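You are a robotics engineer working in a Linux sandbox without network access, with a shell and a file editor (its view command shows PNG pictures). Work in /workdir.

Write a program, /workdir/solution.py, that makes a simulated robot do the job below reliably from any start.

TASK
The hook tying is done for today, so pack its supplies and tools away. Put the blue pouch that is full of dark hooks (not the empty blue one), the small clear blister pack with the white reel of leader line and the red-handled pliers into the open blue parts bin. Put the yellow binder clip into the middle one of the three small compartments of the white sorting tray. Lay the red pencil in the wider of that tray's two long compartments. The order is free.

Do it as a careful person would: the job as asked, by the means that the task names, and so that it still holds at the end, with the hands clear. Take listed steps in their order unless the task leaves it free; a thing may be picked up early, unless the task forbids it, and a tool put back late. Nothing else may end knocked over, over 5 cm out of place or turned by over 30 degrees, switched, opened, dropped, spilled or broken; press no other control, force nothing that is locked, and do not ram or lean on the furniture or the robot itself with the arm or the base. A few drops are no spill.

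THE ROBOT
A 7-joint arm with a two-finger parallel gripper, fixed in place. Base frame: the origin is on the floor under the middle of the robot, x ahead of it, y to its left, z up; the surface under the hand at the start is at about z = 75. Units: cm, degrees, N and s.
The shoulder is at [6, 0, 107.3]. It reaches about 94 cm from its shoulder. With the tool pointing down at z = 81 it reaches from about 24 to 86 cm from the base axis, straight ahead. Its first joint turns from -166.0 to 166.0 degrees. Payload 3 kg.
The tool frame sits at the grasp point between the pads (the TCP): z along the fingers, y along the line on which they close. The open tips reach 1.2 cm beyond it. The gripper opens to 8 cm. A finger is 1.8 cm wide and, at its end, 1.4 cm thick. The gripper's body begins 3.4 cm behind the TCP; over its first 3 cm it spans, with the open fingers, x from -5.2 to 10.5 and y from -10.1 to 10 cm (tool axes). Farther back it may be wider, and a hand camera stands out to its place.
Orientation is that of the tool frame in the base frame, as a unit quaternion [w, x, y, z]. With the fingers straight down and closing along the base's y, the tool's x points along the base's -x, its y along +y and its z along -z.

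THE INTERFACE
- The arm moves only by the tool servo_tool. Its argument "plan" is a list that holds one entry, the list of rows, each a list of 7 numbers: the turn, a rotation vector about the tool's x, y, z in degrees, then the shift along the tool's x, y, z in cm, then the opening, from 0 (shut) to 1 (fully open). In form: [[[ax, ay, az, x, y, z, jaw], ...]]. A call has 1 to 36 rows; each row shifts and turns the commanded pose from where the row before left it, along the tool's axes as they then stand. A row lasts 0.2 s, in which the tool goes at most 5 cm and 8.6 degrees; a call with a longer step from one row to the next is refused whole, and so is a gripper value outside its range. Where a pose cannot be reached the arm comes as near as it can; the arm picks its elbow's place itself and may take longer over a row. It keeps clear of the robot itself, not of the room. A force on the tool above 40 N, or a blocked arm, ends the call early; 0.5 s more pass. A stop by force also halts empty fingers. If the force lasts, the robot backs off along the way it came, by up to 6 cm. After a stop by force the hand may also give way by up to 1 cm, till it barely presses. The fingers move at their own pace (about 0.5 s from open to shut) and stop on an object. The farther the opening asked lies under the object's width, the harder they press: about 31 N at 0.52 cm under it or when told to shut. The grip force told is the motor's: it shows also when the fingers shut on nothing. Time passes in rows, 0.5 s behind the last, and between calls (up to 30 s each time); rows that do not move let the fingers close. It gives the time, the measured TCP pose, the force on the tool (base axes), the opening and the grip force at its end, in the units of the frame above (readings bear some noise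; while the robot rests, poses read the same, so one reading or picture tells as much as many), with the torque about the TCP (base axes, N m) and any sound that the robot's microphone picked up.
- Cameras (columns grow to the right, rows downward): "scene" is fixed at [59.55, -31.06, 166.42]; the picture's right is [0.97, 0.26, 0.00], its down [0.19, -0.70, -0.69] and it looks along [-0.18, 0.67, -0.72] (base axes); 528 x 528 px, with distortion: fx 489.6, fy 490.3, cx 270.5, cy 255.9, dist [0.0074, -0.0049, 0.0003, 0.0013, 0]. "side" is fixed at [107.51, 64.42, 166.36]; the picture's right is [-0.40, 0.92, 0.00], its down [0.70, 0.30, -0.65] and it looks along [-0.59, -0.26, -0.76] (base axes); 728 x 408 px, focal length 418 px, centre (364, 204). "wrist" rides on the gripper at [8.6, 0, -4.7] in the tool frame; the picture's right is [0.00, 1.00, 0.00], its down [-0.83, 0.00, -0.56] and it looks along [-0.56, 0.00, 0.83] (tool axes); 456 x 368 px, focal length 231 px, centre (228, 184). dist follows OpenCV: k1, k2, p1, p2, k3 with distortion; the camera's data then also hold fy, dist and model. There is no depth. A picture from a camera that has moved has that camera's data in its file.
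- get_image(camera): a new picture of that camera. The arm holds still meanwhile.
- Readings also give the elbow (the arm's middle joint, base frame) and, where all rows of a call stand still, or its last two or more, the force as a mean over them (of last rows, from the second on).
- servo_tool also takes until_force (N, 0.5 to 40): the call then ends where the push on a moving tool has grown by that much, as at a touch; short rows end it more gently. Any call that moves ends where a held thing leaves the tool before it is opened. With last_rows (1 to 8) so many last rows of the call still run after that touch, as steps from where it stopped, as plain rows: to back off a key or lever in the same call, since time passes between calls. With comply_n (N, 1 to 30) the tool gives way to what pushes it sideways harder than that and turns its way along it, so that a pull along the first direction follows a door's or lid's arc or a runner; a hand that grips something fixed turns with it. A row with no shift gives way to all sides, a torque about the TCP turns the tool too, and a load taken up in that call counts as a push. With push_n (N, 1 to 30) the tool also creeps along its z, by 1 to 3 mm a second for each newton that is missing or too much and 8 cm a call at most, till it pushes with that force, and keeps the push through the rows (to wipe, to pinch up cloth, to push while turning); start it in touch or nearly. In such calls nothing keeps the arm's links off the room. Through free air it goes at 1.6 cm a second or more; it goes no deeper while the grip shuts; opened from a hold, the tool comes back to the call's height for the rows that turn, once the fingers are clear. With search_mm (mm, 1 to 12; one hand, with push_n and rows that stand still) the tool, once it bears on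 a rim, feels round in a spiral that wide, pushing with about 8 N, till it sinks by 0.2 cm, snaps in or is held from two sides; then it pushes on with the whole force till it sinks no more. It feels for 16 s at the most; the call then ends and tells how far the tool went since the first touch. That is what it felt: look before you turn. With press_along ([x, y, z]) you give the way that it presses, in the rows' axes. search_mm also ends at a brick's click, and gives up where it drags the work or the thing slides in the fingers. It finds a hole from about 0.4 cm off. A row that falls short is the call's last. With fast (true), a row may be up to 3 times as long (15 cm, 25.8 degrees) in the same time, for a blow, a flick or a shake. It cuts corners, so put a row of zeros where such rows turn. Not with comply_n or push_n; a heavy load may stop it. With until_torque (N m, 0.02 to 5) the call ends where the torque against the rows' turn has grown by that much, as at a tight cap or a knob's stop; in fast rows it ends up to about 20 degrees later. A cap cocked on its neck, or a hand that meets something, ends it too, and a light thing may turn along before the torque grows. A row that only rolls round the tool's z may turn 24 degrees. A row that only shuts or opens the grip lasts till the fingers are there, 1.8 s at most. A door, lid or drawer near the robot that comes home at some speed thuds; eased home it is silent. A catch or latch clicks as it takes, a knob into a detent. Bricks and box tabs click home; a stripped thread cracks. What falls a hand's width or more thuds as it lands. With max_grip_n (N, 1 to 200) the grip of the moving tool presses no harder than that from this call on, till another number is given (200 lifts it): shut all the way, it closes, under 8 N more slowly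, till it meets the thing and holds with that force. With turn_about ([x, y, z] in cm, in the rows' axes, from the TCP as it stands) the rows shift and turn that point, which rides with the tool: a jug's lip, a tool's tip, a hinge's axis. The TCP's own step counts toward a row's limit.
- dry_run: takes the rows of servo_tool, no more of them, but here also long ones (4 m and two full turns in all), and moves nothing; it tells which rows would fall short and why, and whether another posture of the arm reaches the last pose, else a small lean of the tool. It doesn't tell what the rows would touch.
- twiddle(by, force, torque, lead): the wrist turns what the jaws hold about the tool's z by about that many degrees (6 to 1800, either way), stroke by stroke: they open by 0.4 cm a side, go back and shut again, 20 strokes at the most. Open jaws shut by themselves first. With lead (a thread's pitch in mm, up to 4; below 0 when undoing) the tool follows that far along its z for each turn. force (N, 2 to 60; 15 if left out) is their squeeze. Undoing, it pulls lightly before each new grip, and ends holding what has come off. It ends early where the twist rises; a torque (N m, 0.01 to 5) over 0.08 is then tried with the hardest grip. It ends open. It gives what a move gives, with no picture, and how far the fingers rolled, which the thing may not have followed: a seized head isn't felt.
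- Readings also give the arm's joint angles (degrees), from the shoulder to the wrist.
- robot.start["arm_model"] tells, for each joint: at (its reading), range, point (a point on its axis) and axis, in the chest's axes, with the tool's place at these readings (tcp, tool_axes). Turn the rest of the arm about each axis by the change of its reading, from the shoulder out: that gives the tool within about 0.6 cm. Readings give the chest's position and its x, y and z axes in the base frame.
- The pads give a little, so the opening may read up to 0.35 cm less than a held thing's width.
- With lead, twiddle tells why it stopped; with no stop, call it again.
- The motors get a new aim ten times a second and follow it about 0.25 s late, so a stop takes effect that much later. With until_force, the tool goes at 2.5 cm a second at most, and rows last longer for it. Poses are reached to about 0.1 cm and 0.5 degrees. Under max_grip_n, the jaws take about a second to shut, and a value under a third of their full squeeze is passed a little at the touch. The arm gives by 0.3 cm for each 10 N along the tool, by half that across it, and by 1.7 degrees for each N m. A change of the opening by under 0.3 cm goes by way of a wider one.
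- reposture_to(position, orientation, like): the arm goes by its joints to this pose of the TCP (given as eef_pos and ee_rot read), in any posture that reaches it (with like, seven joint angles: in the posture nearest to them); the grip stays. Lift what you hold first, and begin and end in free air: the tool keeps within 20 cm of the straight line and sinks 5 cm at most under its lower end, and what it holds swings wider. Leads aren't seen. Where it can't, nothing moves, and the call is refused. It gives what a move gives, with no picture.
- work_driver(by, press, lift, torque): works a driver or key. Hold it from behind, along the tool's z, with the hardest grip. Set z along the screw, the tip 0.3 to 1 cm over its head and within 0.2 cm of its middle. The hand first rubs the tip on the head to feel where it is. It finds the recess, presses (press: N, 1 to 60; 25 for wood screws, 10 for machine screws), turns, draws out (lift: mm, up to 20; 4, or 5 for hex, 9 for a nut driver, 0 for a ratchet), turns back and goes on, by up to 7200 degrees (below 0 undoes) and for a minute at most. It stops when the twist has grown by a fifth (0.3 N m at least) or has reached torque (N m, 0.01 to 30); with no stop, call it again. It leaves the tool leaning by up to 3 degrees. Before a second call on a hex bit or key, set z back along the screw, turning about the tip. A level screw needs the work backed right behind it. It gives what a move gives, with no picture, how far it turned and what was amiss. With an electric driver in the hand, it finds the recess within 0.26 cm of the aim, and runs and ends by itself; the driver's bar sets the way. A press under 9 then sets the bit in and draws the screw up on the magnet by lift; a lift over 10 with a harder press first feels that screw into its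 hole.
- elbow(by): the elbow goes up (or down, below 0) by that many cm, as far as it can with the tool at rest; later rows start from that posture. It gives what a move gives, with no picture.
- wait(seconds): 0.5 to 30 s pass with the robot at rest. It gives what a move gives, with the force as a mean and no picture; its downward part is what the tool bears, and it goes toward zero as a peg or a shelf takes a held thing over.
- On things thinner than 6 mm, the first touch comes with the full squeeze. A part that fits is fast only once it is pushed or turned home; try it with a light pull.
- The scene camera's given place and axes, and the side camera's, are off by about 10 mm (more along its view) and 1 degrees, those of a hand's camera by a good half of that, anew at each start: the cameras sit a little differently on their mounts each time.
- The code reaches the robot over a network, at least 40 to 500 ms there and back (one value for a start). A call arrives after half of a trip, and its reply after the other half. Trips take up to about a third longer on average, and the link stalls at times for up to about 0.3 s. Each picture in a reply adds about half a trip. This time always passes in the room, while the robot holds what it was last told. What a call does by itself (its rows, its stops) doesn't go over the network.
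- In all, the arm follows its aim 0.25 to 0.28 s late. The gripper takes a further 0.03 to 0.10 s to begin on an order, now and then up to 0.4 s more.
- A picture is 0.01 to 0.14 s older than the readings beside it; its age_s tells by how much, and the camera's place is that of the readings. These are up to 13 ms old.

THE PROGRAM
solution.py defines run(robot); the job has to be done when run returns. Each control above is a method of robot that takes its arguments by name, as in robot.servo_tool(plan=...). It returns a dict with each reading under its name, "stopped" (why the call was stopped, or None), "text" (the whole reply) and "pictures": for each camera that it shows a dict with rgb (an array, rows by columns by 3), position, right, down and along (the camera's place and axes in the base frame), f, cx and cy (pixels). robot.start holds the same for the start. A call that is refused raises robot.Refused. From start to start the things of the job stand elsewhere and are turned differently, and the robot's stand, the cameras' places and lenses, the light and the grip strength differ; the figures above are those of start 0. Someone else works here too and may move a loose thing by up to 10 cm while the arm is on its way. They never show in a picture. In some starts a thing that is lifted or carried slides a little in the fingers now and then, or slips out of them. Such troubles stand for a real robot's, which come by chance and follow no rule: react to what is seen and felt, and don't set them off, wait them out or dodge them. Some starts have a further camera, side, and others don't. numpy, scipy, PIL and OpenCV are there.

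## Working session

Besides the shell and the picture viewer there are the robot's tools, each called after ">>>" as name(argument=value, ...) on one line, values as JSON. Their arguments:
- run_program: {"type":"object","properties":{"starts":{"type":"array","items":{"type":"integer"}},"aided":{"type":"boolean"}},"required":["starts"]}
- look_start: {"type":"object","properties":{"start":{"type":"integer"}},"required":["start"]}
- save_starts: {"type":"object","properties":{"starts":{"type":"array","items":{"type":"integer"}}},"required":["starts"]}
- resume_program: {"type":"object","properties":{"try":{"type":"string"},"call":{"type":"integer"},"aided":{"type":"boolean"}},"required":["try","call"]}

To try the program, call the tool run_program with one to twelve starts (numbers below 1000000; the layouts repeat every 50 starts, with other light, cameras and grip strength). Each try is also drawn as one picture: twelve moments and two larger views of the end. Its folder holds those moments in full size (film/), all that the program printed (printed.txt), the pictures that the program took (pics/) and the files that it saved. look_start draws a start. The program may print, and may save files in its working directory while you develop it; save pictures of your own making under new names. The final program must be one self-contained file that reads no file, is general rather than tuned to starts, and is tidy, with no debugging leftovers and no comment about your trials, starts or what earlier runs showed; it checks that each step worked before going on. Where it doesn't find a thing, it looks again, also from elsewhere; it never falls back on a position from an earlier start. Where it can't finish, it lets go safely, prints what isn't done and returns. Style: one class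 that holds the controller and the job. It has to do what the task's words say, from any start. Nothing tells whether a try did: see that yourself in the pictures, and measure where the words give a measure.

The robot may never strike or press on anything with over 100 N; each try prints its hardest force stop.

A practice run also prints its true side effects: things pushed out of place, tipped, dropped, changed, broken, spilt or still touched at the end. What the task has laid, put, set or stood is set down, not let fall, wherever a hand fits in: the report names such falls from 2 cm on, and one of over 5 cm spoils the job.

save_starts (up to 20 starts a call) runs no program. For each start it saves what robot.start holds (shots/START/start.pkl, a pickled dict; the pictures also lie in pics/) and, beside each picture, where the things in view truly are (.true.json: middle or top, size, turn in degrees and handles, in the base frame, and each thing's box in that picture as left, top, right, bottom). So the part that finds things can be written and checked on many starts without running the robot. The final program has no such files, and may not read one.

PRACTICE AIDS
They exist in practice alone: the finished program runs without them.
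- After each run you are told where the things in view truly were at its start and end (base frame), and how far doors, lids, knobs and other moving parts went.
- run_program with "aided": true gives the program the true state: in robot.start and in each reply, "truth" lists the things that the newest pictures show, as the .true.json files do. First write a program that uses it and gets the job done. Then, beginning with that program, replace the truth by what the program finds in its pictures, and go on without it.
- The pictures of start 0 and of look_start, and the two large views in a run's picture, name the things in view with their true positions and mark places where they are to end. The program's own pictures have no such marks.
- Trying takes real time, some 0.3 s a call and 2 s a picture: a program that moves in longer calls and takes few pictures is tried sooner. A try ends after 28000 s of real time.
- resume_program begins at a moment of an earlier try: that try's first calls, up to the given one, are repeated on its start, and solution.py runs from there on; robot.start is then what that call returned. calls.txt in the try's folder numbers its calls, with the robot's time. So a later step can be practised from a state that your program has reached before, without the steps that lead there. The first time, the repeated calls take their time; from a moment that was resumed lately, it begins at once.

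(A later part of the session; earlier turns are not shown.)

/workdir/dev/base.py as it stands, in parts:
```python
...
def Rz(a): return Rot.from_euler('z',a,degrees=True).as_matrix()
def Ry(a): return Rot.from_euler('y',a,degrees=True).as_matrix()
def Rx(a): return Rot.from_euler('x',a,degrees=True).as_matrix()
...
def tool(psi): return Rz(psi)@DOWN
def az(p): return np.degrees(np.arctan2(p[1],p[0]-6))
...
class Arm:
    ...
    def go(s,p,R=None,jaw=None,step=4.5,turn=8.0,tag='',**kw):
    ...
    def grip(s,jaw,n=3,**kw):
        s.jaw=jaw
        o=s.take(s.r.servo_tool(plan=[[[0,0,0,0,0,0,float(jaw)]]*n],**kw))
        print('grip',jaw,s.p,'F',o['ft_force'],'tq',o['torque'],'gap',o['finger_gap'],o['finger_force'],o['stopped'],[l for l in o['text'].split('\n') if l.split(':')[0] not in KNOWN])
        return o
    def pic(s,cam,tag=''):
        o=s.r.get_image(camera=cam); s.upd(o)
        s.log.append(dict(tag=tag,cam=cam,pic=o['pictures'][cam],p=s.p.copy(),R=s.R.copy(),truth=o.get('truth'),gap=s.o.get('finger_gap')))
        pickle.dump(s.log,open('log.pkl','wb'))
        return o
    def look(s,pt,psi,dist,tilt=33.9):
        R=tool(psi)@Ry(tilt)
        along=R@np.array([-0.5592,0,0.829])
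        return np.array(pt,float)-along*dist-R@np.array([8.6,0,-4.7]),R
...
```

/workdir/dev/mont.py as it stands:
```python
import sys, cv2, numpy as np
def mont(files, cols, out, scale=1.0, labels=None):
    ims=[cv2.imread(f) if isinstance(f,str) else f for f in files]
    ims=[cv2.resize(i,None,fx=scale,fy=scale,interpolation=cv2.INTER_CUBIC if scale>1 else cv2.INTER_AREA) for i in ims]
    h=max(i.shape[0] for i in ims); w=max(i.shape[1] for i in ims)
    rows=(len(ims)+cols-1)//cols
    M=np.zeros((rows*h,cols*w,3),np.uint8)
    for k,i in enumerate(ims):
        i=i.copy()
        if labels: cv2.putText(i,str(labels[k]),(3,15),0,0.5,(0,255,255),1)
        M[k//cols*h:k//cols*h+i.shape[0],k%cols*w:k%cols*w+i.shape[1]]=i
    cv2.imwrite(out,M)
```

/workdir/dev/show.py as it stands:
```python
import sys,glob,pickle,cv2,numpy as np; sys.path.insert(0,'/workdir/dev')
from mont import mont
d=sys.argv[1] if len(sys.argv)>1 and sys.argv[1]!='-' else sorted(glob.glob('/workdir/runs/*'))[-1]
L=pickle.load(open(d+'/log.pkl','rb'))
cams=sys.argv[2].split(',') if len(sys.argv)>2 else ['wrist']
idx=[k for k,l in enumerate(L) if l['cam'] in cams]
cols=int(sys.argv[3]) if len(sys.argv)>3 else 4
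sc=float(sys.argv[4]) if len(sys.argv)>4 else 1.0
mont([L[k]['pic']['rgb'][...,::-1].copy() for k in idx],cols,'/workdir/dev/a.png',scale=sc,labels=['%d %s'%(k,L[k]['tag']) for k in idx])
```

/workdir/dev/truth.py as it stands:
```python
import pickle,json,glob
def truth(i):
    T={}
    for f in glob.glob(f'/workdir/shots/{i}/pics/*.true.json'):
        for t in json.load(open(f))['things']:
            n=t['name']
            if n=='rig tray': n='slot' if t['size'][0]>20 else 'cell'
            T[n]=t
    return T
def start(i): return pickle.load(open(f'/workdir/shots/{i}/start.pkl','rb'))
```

```bash
cd /workdir; grep -E 'grip|stopped|RESET' $(ls -d runs/* | tail -1)/printed.txt | cut -c1-220; python3 dev/show.py - wrist 4 0.9
```

```text
grip 0 [41.26 39.32 76.32] F [-0.1, -0.3, -0.2] tq [-0.01, 0.04, 0.01] gap 5.23 31.1 None ['mean force: [-0.13, 0.23, 0.3]']
grip 0 [41.24 39.35 94.99] F [-0.7, 0.3, -1.9] tq [0.01, -0.02, -0.03] gap 5.23 31.3 None ['mean force: [0.23, -0.1, -2.27]']
grip 1 [62.39 23.87 84.63] F [-0.1, 0.1, -0.2] tq [-0.02, 0.02, -0.01] gap 8.01 0.0 None ['mean force: [-0.01, 0.06, -0.54]']
grip 0 [33.51 56.23 76.53] F [-0.4, -0.5, -0.1] tq [0.04, 0.03, 0.0] gap 5.55 30.5 None ['mean force: [-0.26, -0.02, 0.0]']
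grip 0 [33.46 56.34 95.04] F [0.3, -0.4, -1.0] tq [0.01, 0.05, -0.02] gap 5.55 31.2 None ['mean force: [0.33, -0.06, -0.26]']
go  [61.84 23.92 80.8 ] -> [61.82 24.04 81.24] d [-0.02  0.12  0.  ] deg 0.16 F [-0.7, 0.6, -0.1] tq [-0.02, 0.0, 0.0] gap 5.55 30.7 t 51.0 stopped in row 15: the force on the tool changed by as much as was ask {}
grip 1 [61.83 24.05 81.25] F [0.5, 0.2, -0.5] tq [0.04, 0.0, -0.03] gap 8.02 0.1 None ['mean force: [0.01, 0.12, -0.15]']
grip 0 [48.08 45.08 76.45] F [-0.2, -1.2, -0.6] tq [0.08, 0.04, 0.0] gap 2.44 31.3 None ['mean force: [-0.18, 0.02, 0.26]']
grip 0 [48.19 44.98 95.17] F [0.1, -0.6, 1.1] tq [-0.01, 0.01, 0.03] gap 2.44 30.9 None ['mean force: [-0.14, -0.13, -0.04]']
go  [13.72 64.04 76.7 ] -> [13.67 64.05 76.79] d [-0.05  0.01  0.  ] deg 0.18 F [-0.2, -0.1, -0.1] tq [0.02, 0.01, 0.02] gap 2.44 31.4 t 75.5 stopped in row 7: the force on the tool changed by as much as was aske {}
grip 0.42 [13.68 64.03 76.77] F [0.1, 0.3, 0.0] tq [-0.03, 0.0, -0.03] gap 3.32 0.1 None ['mean force: [0.09, 0.32, 0.42]']
go  [79.05 37.74 76.45] -> [79.08 37.9  76.91] d [0.03 0.16 0.  ] deg 0.19 F [-0.9, -0.4, 1.1] tq [-0.02, 0.03, -0.03] gap 2.43 0.3 t 86.7 stopped in row 8: the force on the tool changed by as much as was aske {}
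grip 0 [79.08 37.9  76.92] F [-0.1, 0.2, -0.3] tq [0.0, 0.01, 0.03] gap 0.02 21.8 None ['mean force: [-0.02, 0.1, 0.09]']
grip 0 [79.19 37.93 94.92] F [-0.6, -0.3, -0.1] tq [0.0, 0.06, 0.04] gap 0.02 21.0 None ['mean force: [0.01, 0.0, -0.09]']
grip 0.3 [10.58 57.67 79.7 ] F [-0.1, -0.3, -0.2] tq [-0.01, 0.02, 0.03] gap 2.41 0.0 None ['mean force: [-0.17, -0.13, 0.14]']
```

View /workdir/dev/a.png

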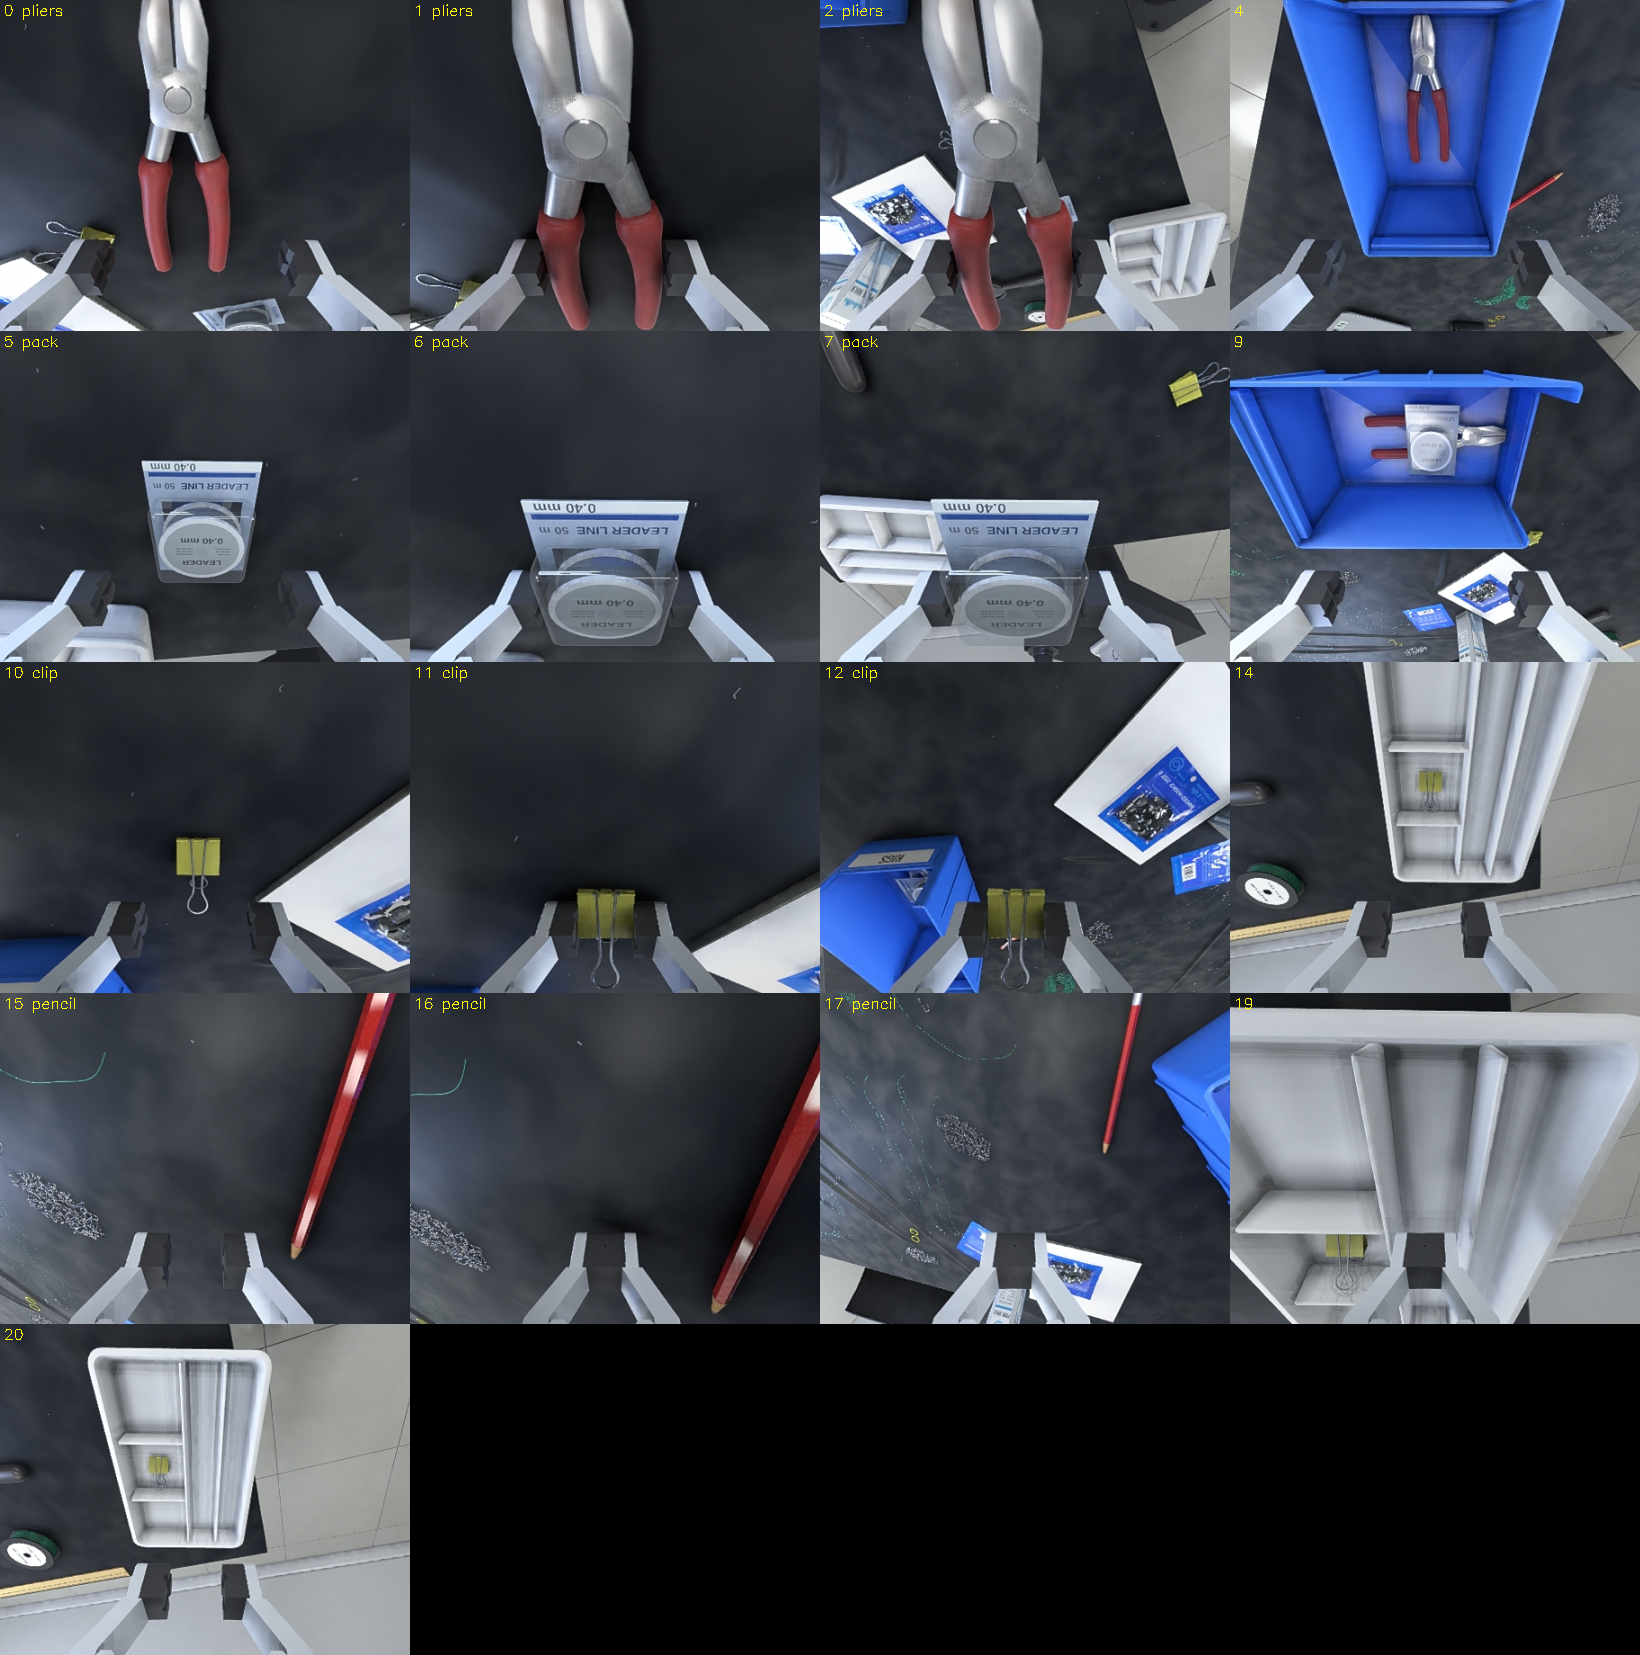

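```bash
cd /workdir; cat > dev/e5.py <<'E'
def run(robot):
    a=Arm(robot); T=a.T
    def frame(n):
        t=T[n]; c=np.array(t.get('centre',t.get('top'))); B=Rz(t['yaw'])
        return (lambda x,y,z: np.array([*(c+B@[x,y,0])[:2],z])), t['yaw']
    def pick(n,x,z,dy,pitch,jaw,tag):
        W,y=frame(n); p=W(x,0,z); R=tool(y+dy)@Ry(pitch)
        a.go([p[0],p[1],95],R,jaw=jaw); a.go([p[0],p[1],84],R); a.pic('wrist',tag)
        W,y=frame(n); p=W(x,0,z); R=tool(y+dy)@Ry(pitch); a.go([p[0],p[1],80],R)
        a.go(p,R,step=0.5,until_force=3); a.grip(0,5)
        a.go([p[0],p[1],95],R,step=3); a.grip(0,5); a.pic('wrist',tag); a.pic('side',tag); print(T[n])
        return y+dy
    Wb,yb=frame('blue bin'); Wt,yt=frame('sorting tray')
    pick('pliers',-5.5,76.5,0,20,1,'pliers')
    a.go(Wb(0,-6,100),tool(yb+90)@Ry(-18)); a.pic('side'); print(T['pliers'])
    a.go(Wb(0,-6,85),step=1,until_force=2); a.pic('side'); a.pic('scene'); print(T['pliers']); a.grip(0.8); a.go(a.cp+[0,0,12]); a.pic('wrist');print(T['pliers'])
    pick('leader line pack',0,76.6,90,0,1,'pack')
    a.go(Wb(0,3,100),tool(yb+180)); a.go(Wb(0,3,93)); a.grip(1); a.go(a.cp+[0,0,10]); a.pic('wrist')
    pick('binder clip',-0.8,76.4,0,0,0.6,'clip')
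    a.go(Wt(0,-3.8,95),tool(yt)); a.go(Wt(0,-3.8,80.5)); a.grip(0.42); a.go(a.cp+[0,0,16]); a.pic('wrist')
    pick('pencil',0,76.2,0,0,0.3,'pencil')
    a.go(Wt(0,2.05,95),tool(yt)); a.go(Wt(0,2.05,79.6)); a.pic('wrist'); a.grip(0.2); a.go(a.cp+[0,0,16]); a.pic('wrist')
E
cat dev/base.py dev/e5.py > solution.py
```

```text
(no output)
```

>>> run_program(starts=[0], aided=true)

```text
start 0: the program ran to its end; ended at 95 s after 64 calls; force stops 0; side effects: binder clip was let fall 4 cm into its place; picture: runs/008_start0/film.png
truly, at the start (base frame, cm): hook pouch middle [57.5, 60.3, 76.0]; blue bin top [63.8, 23.5, 75.4], turned -102.0 degrees; leader line pack middle [33.5, 56.2, 76.0], turned 123.0 degrees; binder clip middle [48.9, 44.8, 75.4], turned -18.0 degrees; rig tray top [13.8, 64.0, 75.4], turned 119.0 degrees; pliers middle [41.5, 37.8, 75.8], turned -79.0 degrees; pencil middle [81.4, 34.5, 75.4], turned 126.0 degrees; rig tray top [8.6, 61.2, 75.4], turned 119.0 degrees; sorting tray middle [10.4, 62.2, 76.7], turned 119.0 degrees
truly, at the end (base frame, cm): hook pouch middle [57.5, 60.3, 76.0]; blue bin top [63.8, 23.5, 75.4], turned -102.0 degrees; leader line pack middle [31.9, 59.3, 76.0], turned 117.0 degrees; binder clip middle [13.6, 65.4, 75.8], turned 114.0 degrees; rig tray top [13.8, 64.0, 75.4], turned 119.0 degrees; pliers middle [37.4, 51.9, 76.7], turned -61.0 degrees; pencil middle [81.4, 34.5, 75.4], turned 126.0 degrees; rig tray top [8.6, 61.2, 75.4], turned 119.0 degrees; sorting tray middle [10.4, 62.2, 76.7], turned 119.0 degrees; clip jaw middle [14.0, 64.5, 76.3], turned to -0.0 degrees (shut 0.0, open 24.0); spool of braid middle [26.8, 90.5, 76.1], turned -53.0 degrees; magnifying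 glass middle [36.7, 79.2, 75.9], turned 35.0 degrees
truly, parts that move: clip jaw turns from 0 (shut) to 24 (open) degrees: -0 at the start, -0 to -0 on the way, -0 at the end
t position: [-0.0, -0.0, 107.3]
chest axes: [[1.0, 0.0, 0.0], [0.0, 1.0, 0.0], [0.0, 0.0, 1.0]]
go  [81.4 34.5 80. ] -> [78.66 35.35 89.8 ] d [0. 0. 0.] deg 0.49 F [-0.4, 0.0, -0.1] tq [-0.01, 0.0, -0.03] gap 2.35 0.1 t 79.7  {}
RESET time_s: 80.9
eef_pos: [78.68, 35.33, 88.96]
ee_rot: [-0.002, 0.89, -0.456, 0.003]
ft_force: [-0.3, 0.2, 0.6]
torque: [0.0, 0.0, 0.01]
finger_gap: 2.35
finger_force: 0.1
joint angles: [24.7, 74.6, 4.9, 24.8, -5.0, 80.3, -99.0]
elbow: [35.6, 14.53, 107.77]
out of reach, approached as far as the arm can: row 3 (row 3: the arm is stretched; short by 0.5 cm and 0.0 degrees)
joints allow a turn about the tool's z of: [220.0, -110.0]
chest position: [-0.0, -0.0, 107.3]
chest axes: [[1.0, 0.0, 0.0], [0.0, 1.0, 0.0], [0.0, 0.0, 1.0]]
go  [81.4 34.5 76.2] -> [78.68 35.33 88.96] d [0. 0. 0.] deg 0.49 F [-0.3, 0.2, 0.6] tq [0.0, 0.0, 0.01] gap 2.35 0.1 t 80.9  {}
grip 0 [78.67 35.32 88.94] F [1.1, -0.5, -0.3] tq [0.01, 0.01, -0.01] gap 0.01 24.0 None ['mean force: [0.06, 0.08, -0.09]']
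RESET time_s: 83.6
eef_pos: [78.73, 35.21, 89.29]
ee_rot: [-0.002, 0.89, -0.456, 0.003]
ft_force: [0.0, -0.1, 0.2]
torque: [-0.02, 0.01, -0.01]
finger_gap: 0.01
finger_force: 24.0
joint angles: [24.6, 74.3, 4.9, 24.9, -5.0, 80.5, -99.1]
elbow: [35.5, 14.17, 107.74]
out of reach, approached as far as the arm can: row 1 (row 1: the arm is stretched; short by 1.8 cm and 0.0 degrees)
joints allow a turn about the tool's z of: [220.0, -110.0]
chest position: [-0.0, -0.0, 107.3]
chest axes: [[1.0, 0.0, 0.0], [0.0, 1.0, 0.0], [0.0, 0.0, 1.0]]
go  [81.4 34.5 95. ] -> [78.73 35.21 89.29] d [0. 0. 0.] deg 0.49 F [0.0, -0.1, 0.2] tq [-0.02, 0.01, -0.01] gap 0.01 24.0 t 83.6  {}
grip 0 [78.73 35.21 89.32] F [-0.2, 0.2, -0.1] tq [0.0, 0.0, -0.01] gap 0.01 24.2 None ['mean force: [-0.17, -0.07, -0.02]']
{'name': 'pencil', 'centre': [81.4, 34.5, 75.4], 'size': [17.2, 0.8, 0.8], 'yaw': 126.0, 'tilt': 0, 'foot_top_z': [75.0, 75.8]}
go  [ 8.61 61.21 95.  ] -> [ 8.66 61.24 95.17] d [0.05 0.03 0.17] deg 0.24 F [0.3, -0.3, -0.2] tq [-0.04, 0.04, -0.01] gap 0.01 24.0 t 90.3  {}
go  [ 8.61 61.21 79.6 ] -> [ 8.84 61.18 79.95] d [ 0.23 -0.03  0.35] deg 0.14 F [-0.4, 0.1, -0.3] tq [0.02, -0.01, 0.0] gap 0.01 24.1 t 91.7  {}
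grip 0.2 [ 8.85 61.14 79.91] F [-0.3, -0.4, 1.3] tq [0.0, 0.0, 0.03] gap 1.6 0.0 None ['mean force: [0.16, 0.11, 0.12]']
go  [ 8.61 61.21 95.6 ] -> [ 8.63 61.27 95.74] d [0.02 0.06 0.14] deg 0.14 F [0.9, 0.3, -0.7] tq [0.04, -0.02, -0.03] gap 1.6 0.0 t 94.8  {}
```

```bash
cd /workdir; grep -E 'grip|stopped|RESET|name' $(ls -d runs/* | tail -1)/printed.txt | cut -c1-220; python3 dev/show.py - wrist,side 4 0.65
```

```text
grip 0 [40.45 43.29 76.51] F [-0.3, -0.4, -0.1] tq [0.03, -0.02, 0.0] gap 5.55 30.3 None ['mean force: [0.06, -0.08, 0.12]']
go  [40.45 43.2  95.  ] -> [40.64 43.23 94.43] d [0.19 0.03 0.  ] deg 0.24 F [-1.0, 0.0, 0.8] tq [0.04, -0.04, -0.04] gap 0.0 22.8 t 11.2 stopped in row 7: the held thing left the tool; the commanded pose is  {}
grip 0 [40.64 43.24 94.39] F [0.6, 0.4, -0.6] tq [-0.02, 0.02, 0.0] gap 0.0 23.3 None ['mean force: [-0.02, -0.14, 0.0]']
{'name': 'pliers', 'centre': [38.1, 51.7, 76.7], 'size': [17.3, 4.0, 1.6], 'yaw': -53.0, 'tilt': 18, 'foot_top_z': [74.5, 78.8], 'handles': [[36.2, 55.4, 76.8]]}
{'name': 'pliers', 'centre': [38.1, 51.7, 76.7], 'size': [17.3, 4.0, 1.6], 'yaw': -53.0, 'tilt': 18, 'foot_top_z': [74.5, 78.8], 'handles': [[36.2, 55.4, 76.8]]}
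{'name': 'pliers', 'centre': [38.1, 51.7, 76.7], 'size': [17.3, 4.0, 1.6], 'yaw': -53.0, 'tilt': 18, 'foot_top_z': [74.5, 78.8], 'handles': [[36.2, 55.4, 76.8]]}
grip 0.8 [58.08 24.86 84.99] F [0.2, -0.5, -0.6] tq [0.0, 0.0, -0.02] gap 6.38 0.1 None ['mean force: [0.11, -0.08, 0.06]']
{'name': 'pliers', 'centre': [38.1, 51.7, 76.7], 'size': [17.3, 4.0, 1.6], 'yaw': -53.0, 'tilt': 18, 'foot_top_z': [74.5, 78.8], 'handles': [[36.2, 55.4, 76.8]]}
go  [32.1 57.9 76.6] -> [32.25 57.88 79.41] d [ 0.15 -0.02  0.  ] deg 0.38 F [-0.7, 0.1, 2.0] tq [-0.07, -0.02, -0.05] gap 8.02 0.0 t 36.1 stopped in row 3: the force on the tool changed by as much as was aske {}
grip 0 [32.27 57.94 79.6 ] F [-0.8, 0.4, 4.4] tq [0.01, 0.0, -0.01] gap 0.0 21.6 None ['mean force: [-0.43, 0.55, 3.4]']
grip 0 [32.25 57.97 94.91] F [0.3, 0.7, 0.8] tq [0.0, 0.0, -0.01] gap 0.0 21.8 None ['mean force: [-0.1, 0.14, 0.09]']
{'name': 'leader line pack', 'centre': [31.9, 59.3, 76.0], 'size': [6.2, 8.8, 1.9], 'yaw': 117.0, 'tilt': 0, 'foot_top_z': [75.0, 76.9]}
grip 1 [66.85 23.01 93.19] F [-0.3, 0.3, -0.5] tq [-0.01, 0.03, -0.01] gap 7.95 0.0 None ['mean force: [0.24, 0.06, 0.09]']
grip 0 [48.33 45.09 76.26] F [0.1, 0.4, 0.5] tq [0.0, -0.02, 0.01] gap 2.44 31.7 None ['mean force: [0.04, -0.1, 0.0]']
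grip 0 [48.23 44.97 94.92] F [1.2, -0.4, -0.3] tq [0.0, 0.01, 0.01] gap 2.44 31.3 None ['mean force: [0.15, 0.16, -0.05]']
{'name': 'binder clip', 'centre': [48.8, 44.8, 94.1], 'size': [4.3, 2.5, 1.9], 'yaw': -18.0, 'tilt': 15, 'foot_top_z': [92.6, 95.6]}
grip 0.42 [13.72 64.08 80.23] F [0.3, 0.7, 0.4] tq [-0.02, -0.02, 0.0] gap 3.35 0.1 None ['mean force: [-0.17, 0.02, -0.18]']
RESET time_s: 77.4
RESET time_s: 78.4
RESET time_s: 79.7
RESET time_s: 80.9
grip 0 [78.67 35.32 88.94] F [1.1, -0.5, -0.3] tq [0.01, 0.01, -0.01] gap 0.01 24.0 None ['mean force: [0.06, 0.08, -0.09]']
RESET time_s: 83.6
grip 0 [78.73 35.21 89.32] F [-0.2, 0.2, -0.1] tq [0.0, 0.0, -0.01] gap 0.01 24.2 None ['mean force: [-0.17, -0.07, -0.02]']
{'name': 'pencil', 'centre': [81.4, 34.5, 75.4], 'size': [17.2, 0.8, 0.8], 'yaw': 126.0, 'tilt': 0, 'foot_top_z': [75.0, 75.8]}
grip 0.2 [ 8.85 61.14 79.91] F [-0.3, -0.4, 1.3] tq [0.0, 0.0, 0.03] gap 1.6 0.0 None ['mean force: [0.16, 0.11, 0.12]']
```

View /workdir/dev/a.png

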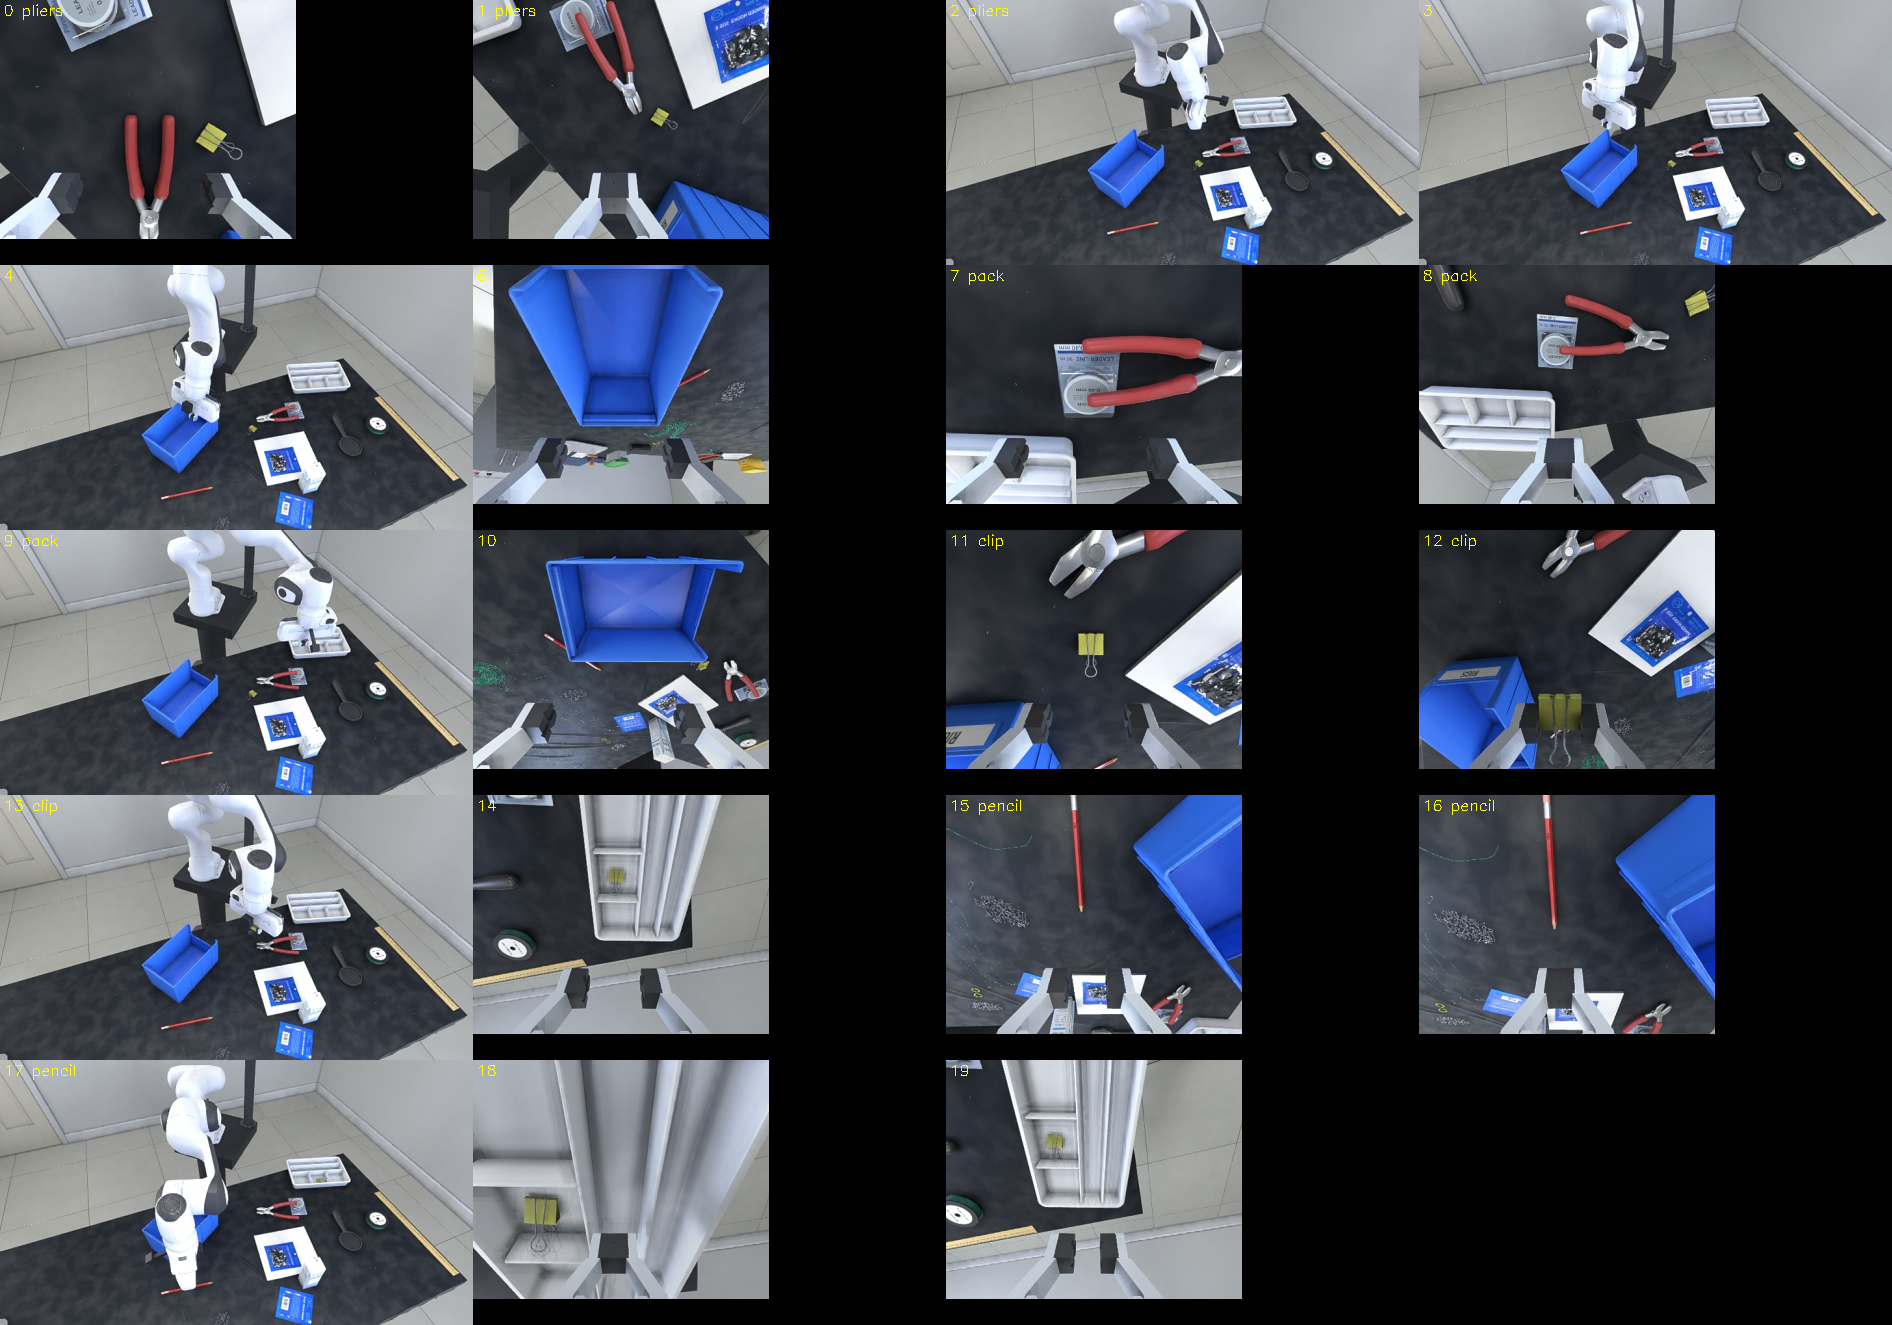

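```bash
cd /workdir; cat > dev/e6.py <<'E'
def run(robot):
    a=Arm(robot); T=a.T
    sc=robot.start['pictures']['scene']
    aim=sc['position']+sc['along']*(75-sc['position'][2])/sc['along'][2]
    a0=az(aim); print('a0',a0)
    for c,p in robot.start['pictures'].items(): a.log.append(dict(tag='start',cam=c,pic=p,p=a.p.copy(),R=a.R.copy(),truth=robot.start.get('truth'),gap=8))
    pol=lambda r,t,z: np.array([6+r*np.cos(np.radians(t)),r*np.sin(np.radians(t)),z])
    for t in [a0-35,a0,a0+35]:
        p,R=a.look(pol(57,t,75),t+180,46,28); a.go(p,R); a.pic('wrist','survey')
    def C(n): return np.array(T[n].get('centre',T[n].get('top')))
    c=C('sorting tray') if 'sorting tray' in T else C('slot')
    for d,dist,t in [(180,27,25),(90,27,10),(0,27,10)]:
        p,R=a.look(c,az(c)+d,dist,t); a.go(p,R); a.pic('wrist','tray')
    for n in ['binder clip','leader line pack','pliers','hook pouch','pencil','blue bin']:
        if n not in T: print('MISSING',n); continue
        c=C(n); r=np.hypot(c[0]-6,c[1])
        d=180 if r>72 else np.random.uniform(-60,180)
        p,R=a.look(c,az(c)+d,36 if n=='blue bin' else 27,20 if r>72 else 5); a.go(p,R); a.pic('wrist',n)
E
cat dev/base.py dev/e6.py > solution.py
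python3 - <<'E'
import sys; sys.path.insert(0,'dev')
from truth import *
from base import *
import pickle
for l in pickle.load(open('runs/007_start0/log.pkl','rb')):
    print(l['tag'],l['p'],[t['centre'] for t in l['truth'] if t['name']=='pencil'])
for i in range(35):
    T=truth(i); t=T['pencil']; c=np.array(t['centre']); u=Rz(t['yaw'])[:,0]
    best=[]
    for s in np.arange(-6.5,6.6,0.5):
        for pit in range(-35,36,5):
            for rol in (-8,-4,0,4,8):
                R=tool(t['yaw'])@Ry(pit)@Rx(rol); p=c+u*s; p[2]=76.4
                z=R[:,2]; d=p-20.7*z-[6,0,107.3]; h=d@z; w=np.hypot(np.linalg.norm(d-h*z)-8.8,h)
                best.append((max(0,w-71.3)*100+abs(pit)+3*abs(rol),round(w,1),s,pit,rol))
    print(i,'r %.1f'%np.hypot(c[0]-6,c[1]),'rel %.0f'%((t['yaw']-az(c)+90)%180-90),min(best))
E
```

```text
pliers [41.2  39.37 80.05] [[81.4, 34.5, 75.4]]
pliers [41.26 39.32 76.32] [[81.4, 34.5, 75.4]]
pliers [41.24 39.35 94.99] [[81.4, 34.5, 75.4]]
pliers [41.24 39.35 94.99] [[81.4, 34.5, 75.4]]
 [62.38 24.01 96.54] [[81.4, 34.5, 75.4]]
pack [33.49 56.42 80.14] [[81.4, 34.5, 75.4]]
pack [33.51 56.23 76.53] [[81.4, 34.5, 75.4]]
pack [33.46 56.34 95.04] [[81.4, 34.5, 75.4]]
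pack [33.46 56.34 95.04] [[81.4, 34.5, 75.4]]
 [61.8  24.   97.26] [[81.4, 34.5, 75.4]]
clip [48.21 45.13 80.13] [[81.4, 34.5, 75.4]]
clip [48.08 45.08 76.45] [[81.4, 34.5, 75.4]]
clip [48.19 44.98 95.17] [[81.4, 34.5, 75.4]]
clip [48.19 44.98 95.17] [[81.4, 34.5, 75.4]]
 [13.46 63.86 92.69] [[81.4, 34.5, 75.4]]
pencil [78.89 37.71 80.06] [[77.4, 31.0, 75.4]]
pencil [79.08 37.9  76.92] [[77.4, 31.0, 75.4]]
pencil [79.19 37.93 94.92] [[77.4, 31.0, 75.4]]
pencil [79.19 37.93 94.92] [[77.4, 31.0, 75.4]]
 [10.56 57.68 79.78] [[77.4, 31.0, 75.4]]
 [10.52 57.53 95.76] [[77.4, 31.0, 75.4]]
0 r 82.9 rel -79 (24, np.float64(71.3), np.float64(6.5), 0, 8)
1 r 68.8 rel -73 (0, np.float64(59.3), np.float64(6.5), 0, 0)
2 r 70.1 rel 53 (0, np.float64(58.5), np.float64(6.5), 0, 0)
3 r 79.1 rel -13 (0, np.float64(64.8), np.float64(6.5), 0, 0)
4 r 67.7 rel 23 (0, np.float64(53.9), np.float64(-6.5), 0, 0)
5 r 80.9 rel -4 (0, np.float64(66.4), np.float64(6.5), 0, 0)
6 r 63.0 rel 83 (0, np.float64(54.7), np.float64(6.0), 0, 0)
7 r 78.7 rel -72 (0, np.float64(68.9), np.float64(-6.5), 0, 0)
8 r 75.5 rel -87 (0, np.float64(67.4), np.float64(-6.5), 0, 0)
9 r 71.6 rel 11 (0, np.float64(57.4), np.float64(6.5), 0, 0)
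10 r 80.8 rel -7 (0, np.float64(66.4), np.float64(6.5), 0, 0)
11 r 69.8 rel 10 (0, np.float64(55.5), np.float64(-6.5), 0, 0)
12 r 85.8 rel 7 (np.float64(1.516504507725358), np.float64(71.3), np.float64(6.5), 0, 0)
13 r 85.2 rel 46 (10, np.float64(70.7), np.float64(-6.5), -10, 0)
14 r 61.5 rel -36 (0, np.float64(48.6), np.float64(-6.5), 0, 0)
15 r 81.4 rel -30 (0, np.float64(67.8), np.float64(-6.5), 0, 0)
16 r 74.6 rel 79 (0, np.float64(65.7), np.float64(6.5), 0, 0)
17 r 81.6 rel -58 (0, np.float64(70.3), np.float64(6.5), 0, 0)
18 r 75.5 rel -24 (0, np.float64(61.6), np.float64(6.5), 0, 0)
19 r 67.3 rel -13 (0, np.float64(53.2), np.float64(6.5), 0, 0)
20 r 85.2 rel -79 (np.float64(236.9121404253121), np.float64(73.3), np.float64(6.5), 15, 8)
21 r 76.2 rel 36 (0, np.float64(63.1), np.float64(-6.5), 0, 0)
22 r 77.5 rel -24 (0, np.float64(63.6), np.float64(-6.5), 0, 0)
23 r 80.5 rel -76 (0, np.float64(71.1), np.float64(-6.5), 0, 0)
24 r 86.2 rel -72 (np.float64(176.1743370177819), np.float64(72.5), np.float64(6.5), 30, 8)
25 r 76.6 rel -79 (0, np.float64(67.5), np.float64(6.5), 0, 0)
26 r 67.3 rel -6 (0, np.float64(53.0), np.float64(6.5), 0, 0)
27 r 70.0 rel -83 (0, np.float64(61.6), np.float64(5.0), 0, 0)
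28 r 84.6 rel -70 (np.float64(35.67202620846041), np.float64(71.3), np.float64(6.5), 10, 8)
29 r 77.9 rel -34 (0, np.float64(64.6), np.float64(-6.5), 0, 0)
30 r 78.9 rel -62 (0, np.float64(68.1), np.float64(6.5), 0, 0)
31 r 81.0 rel -45 (0, np.float64(68.5), np.float64(-6.5), 0, 0)
32 r 82.0 rel 11 (0, np.float64(67.6), np.float64(6.5), 0, 0)
33 r 80.3 rel -35 (0, np.float64(67.1), np.float64(6.5), 0, 0)
34 r 65.7 rel 78 (0, np.float64(56.7), np.float64(6.5), 0, 0)
```

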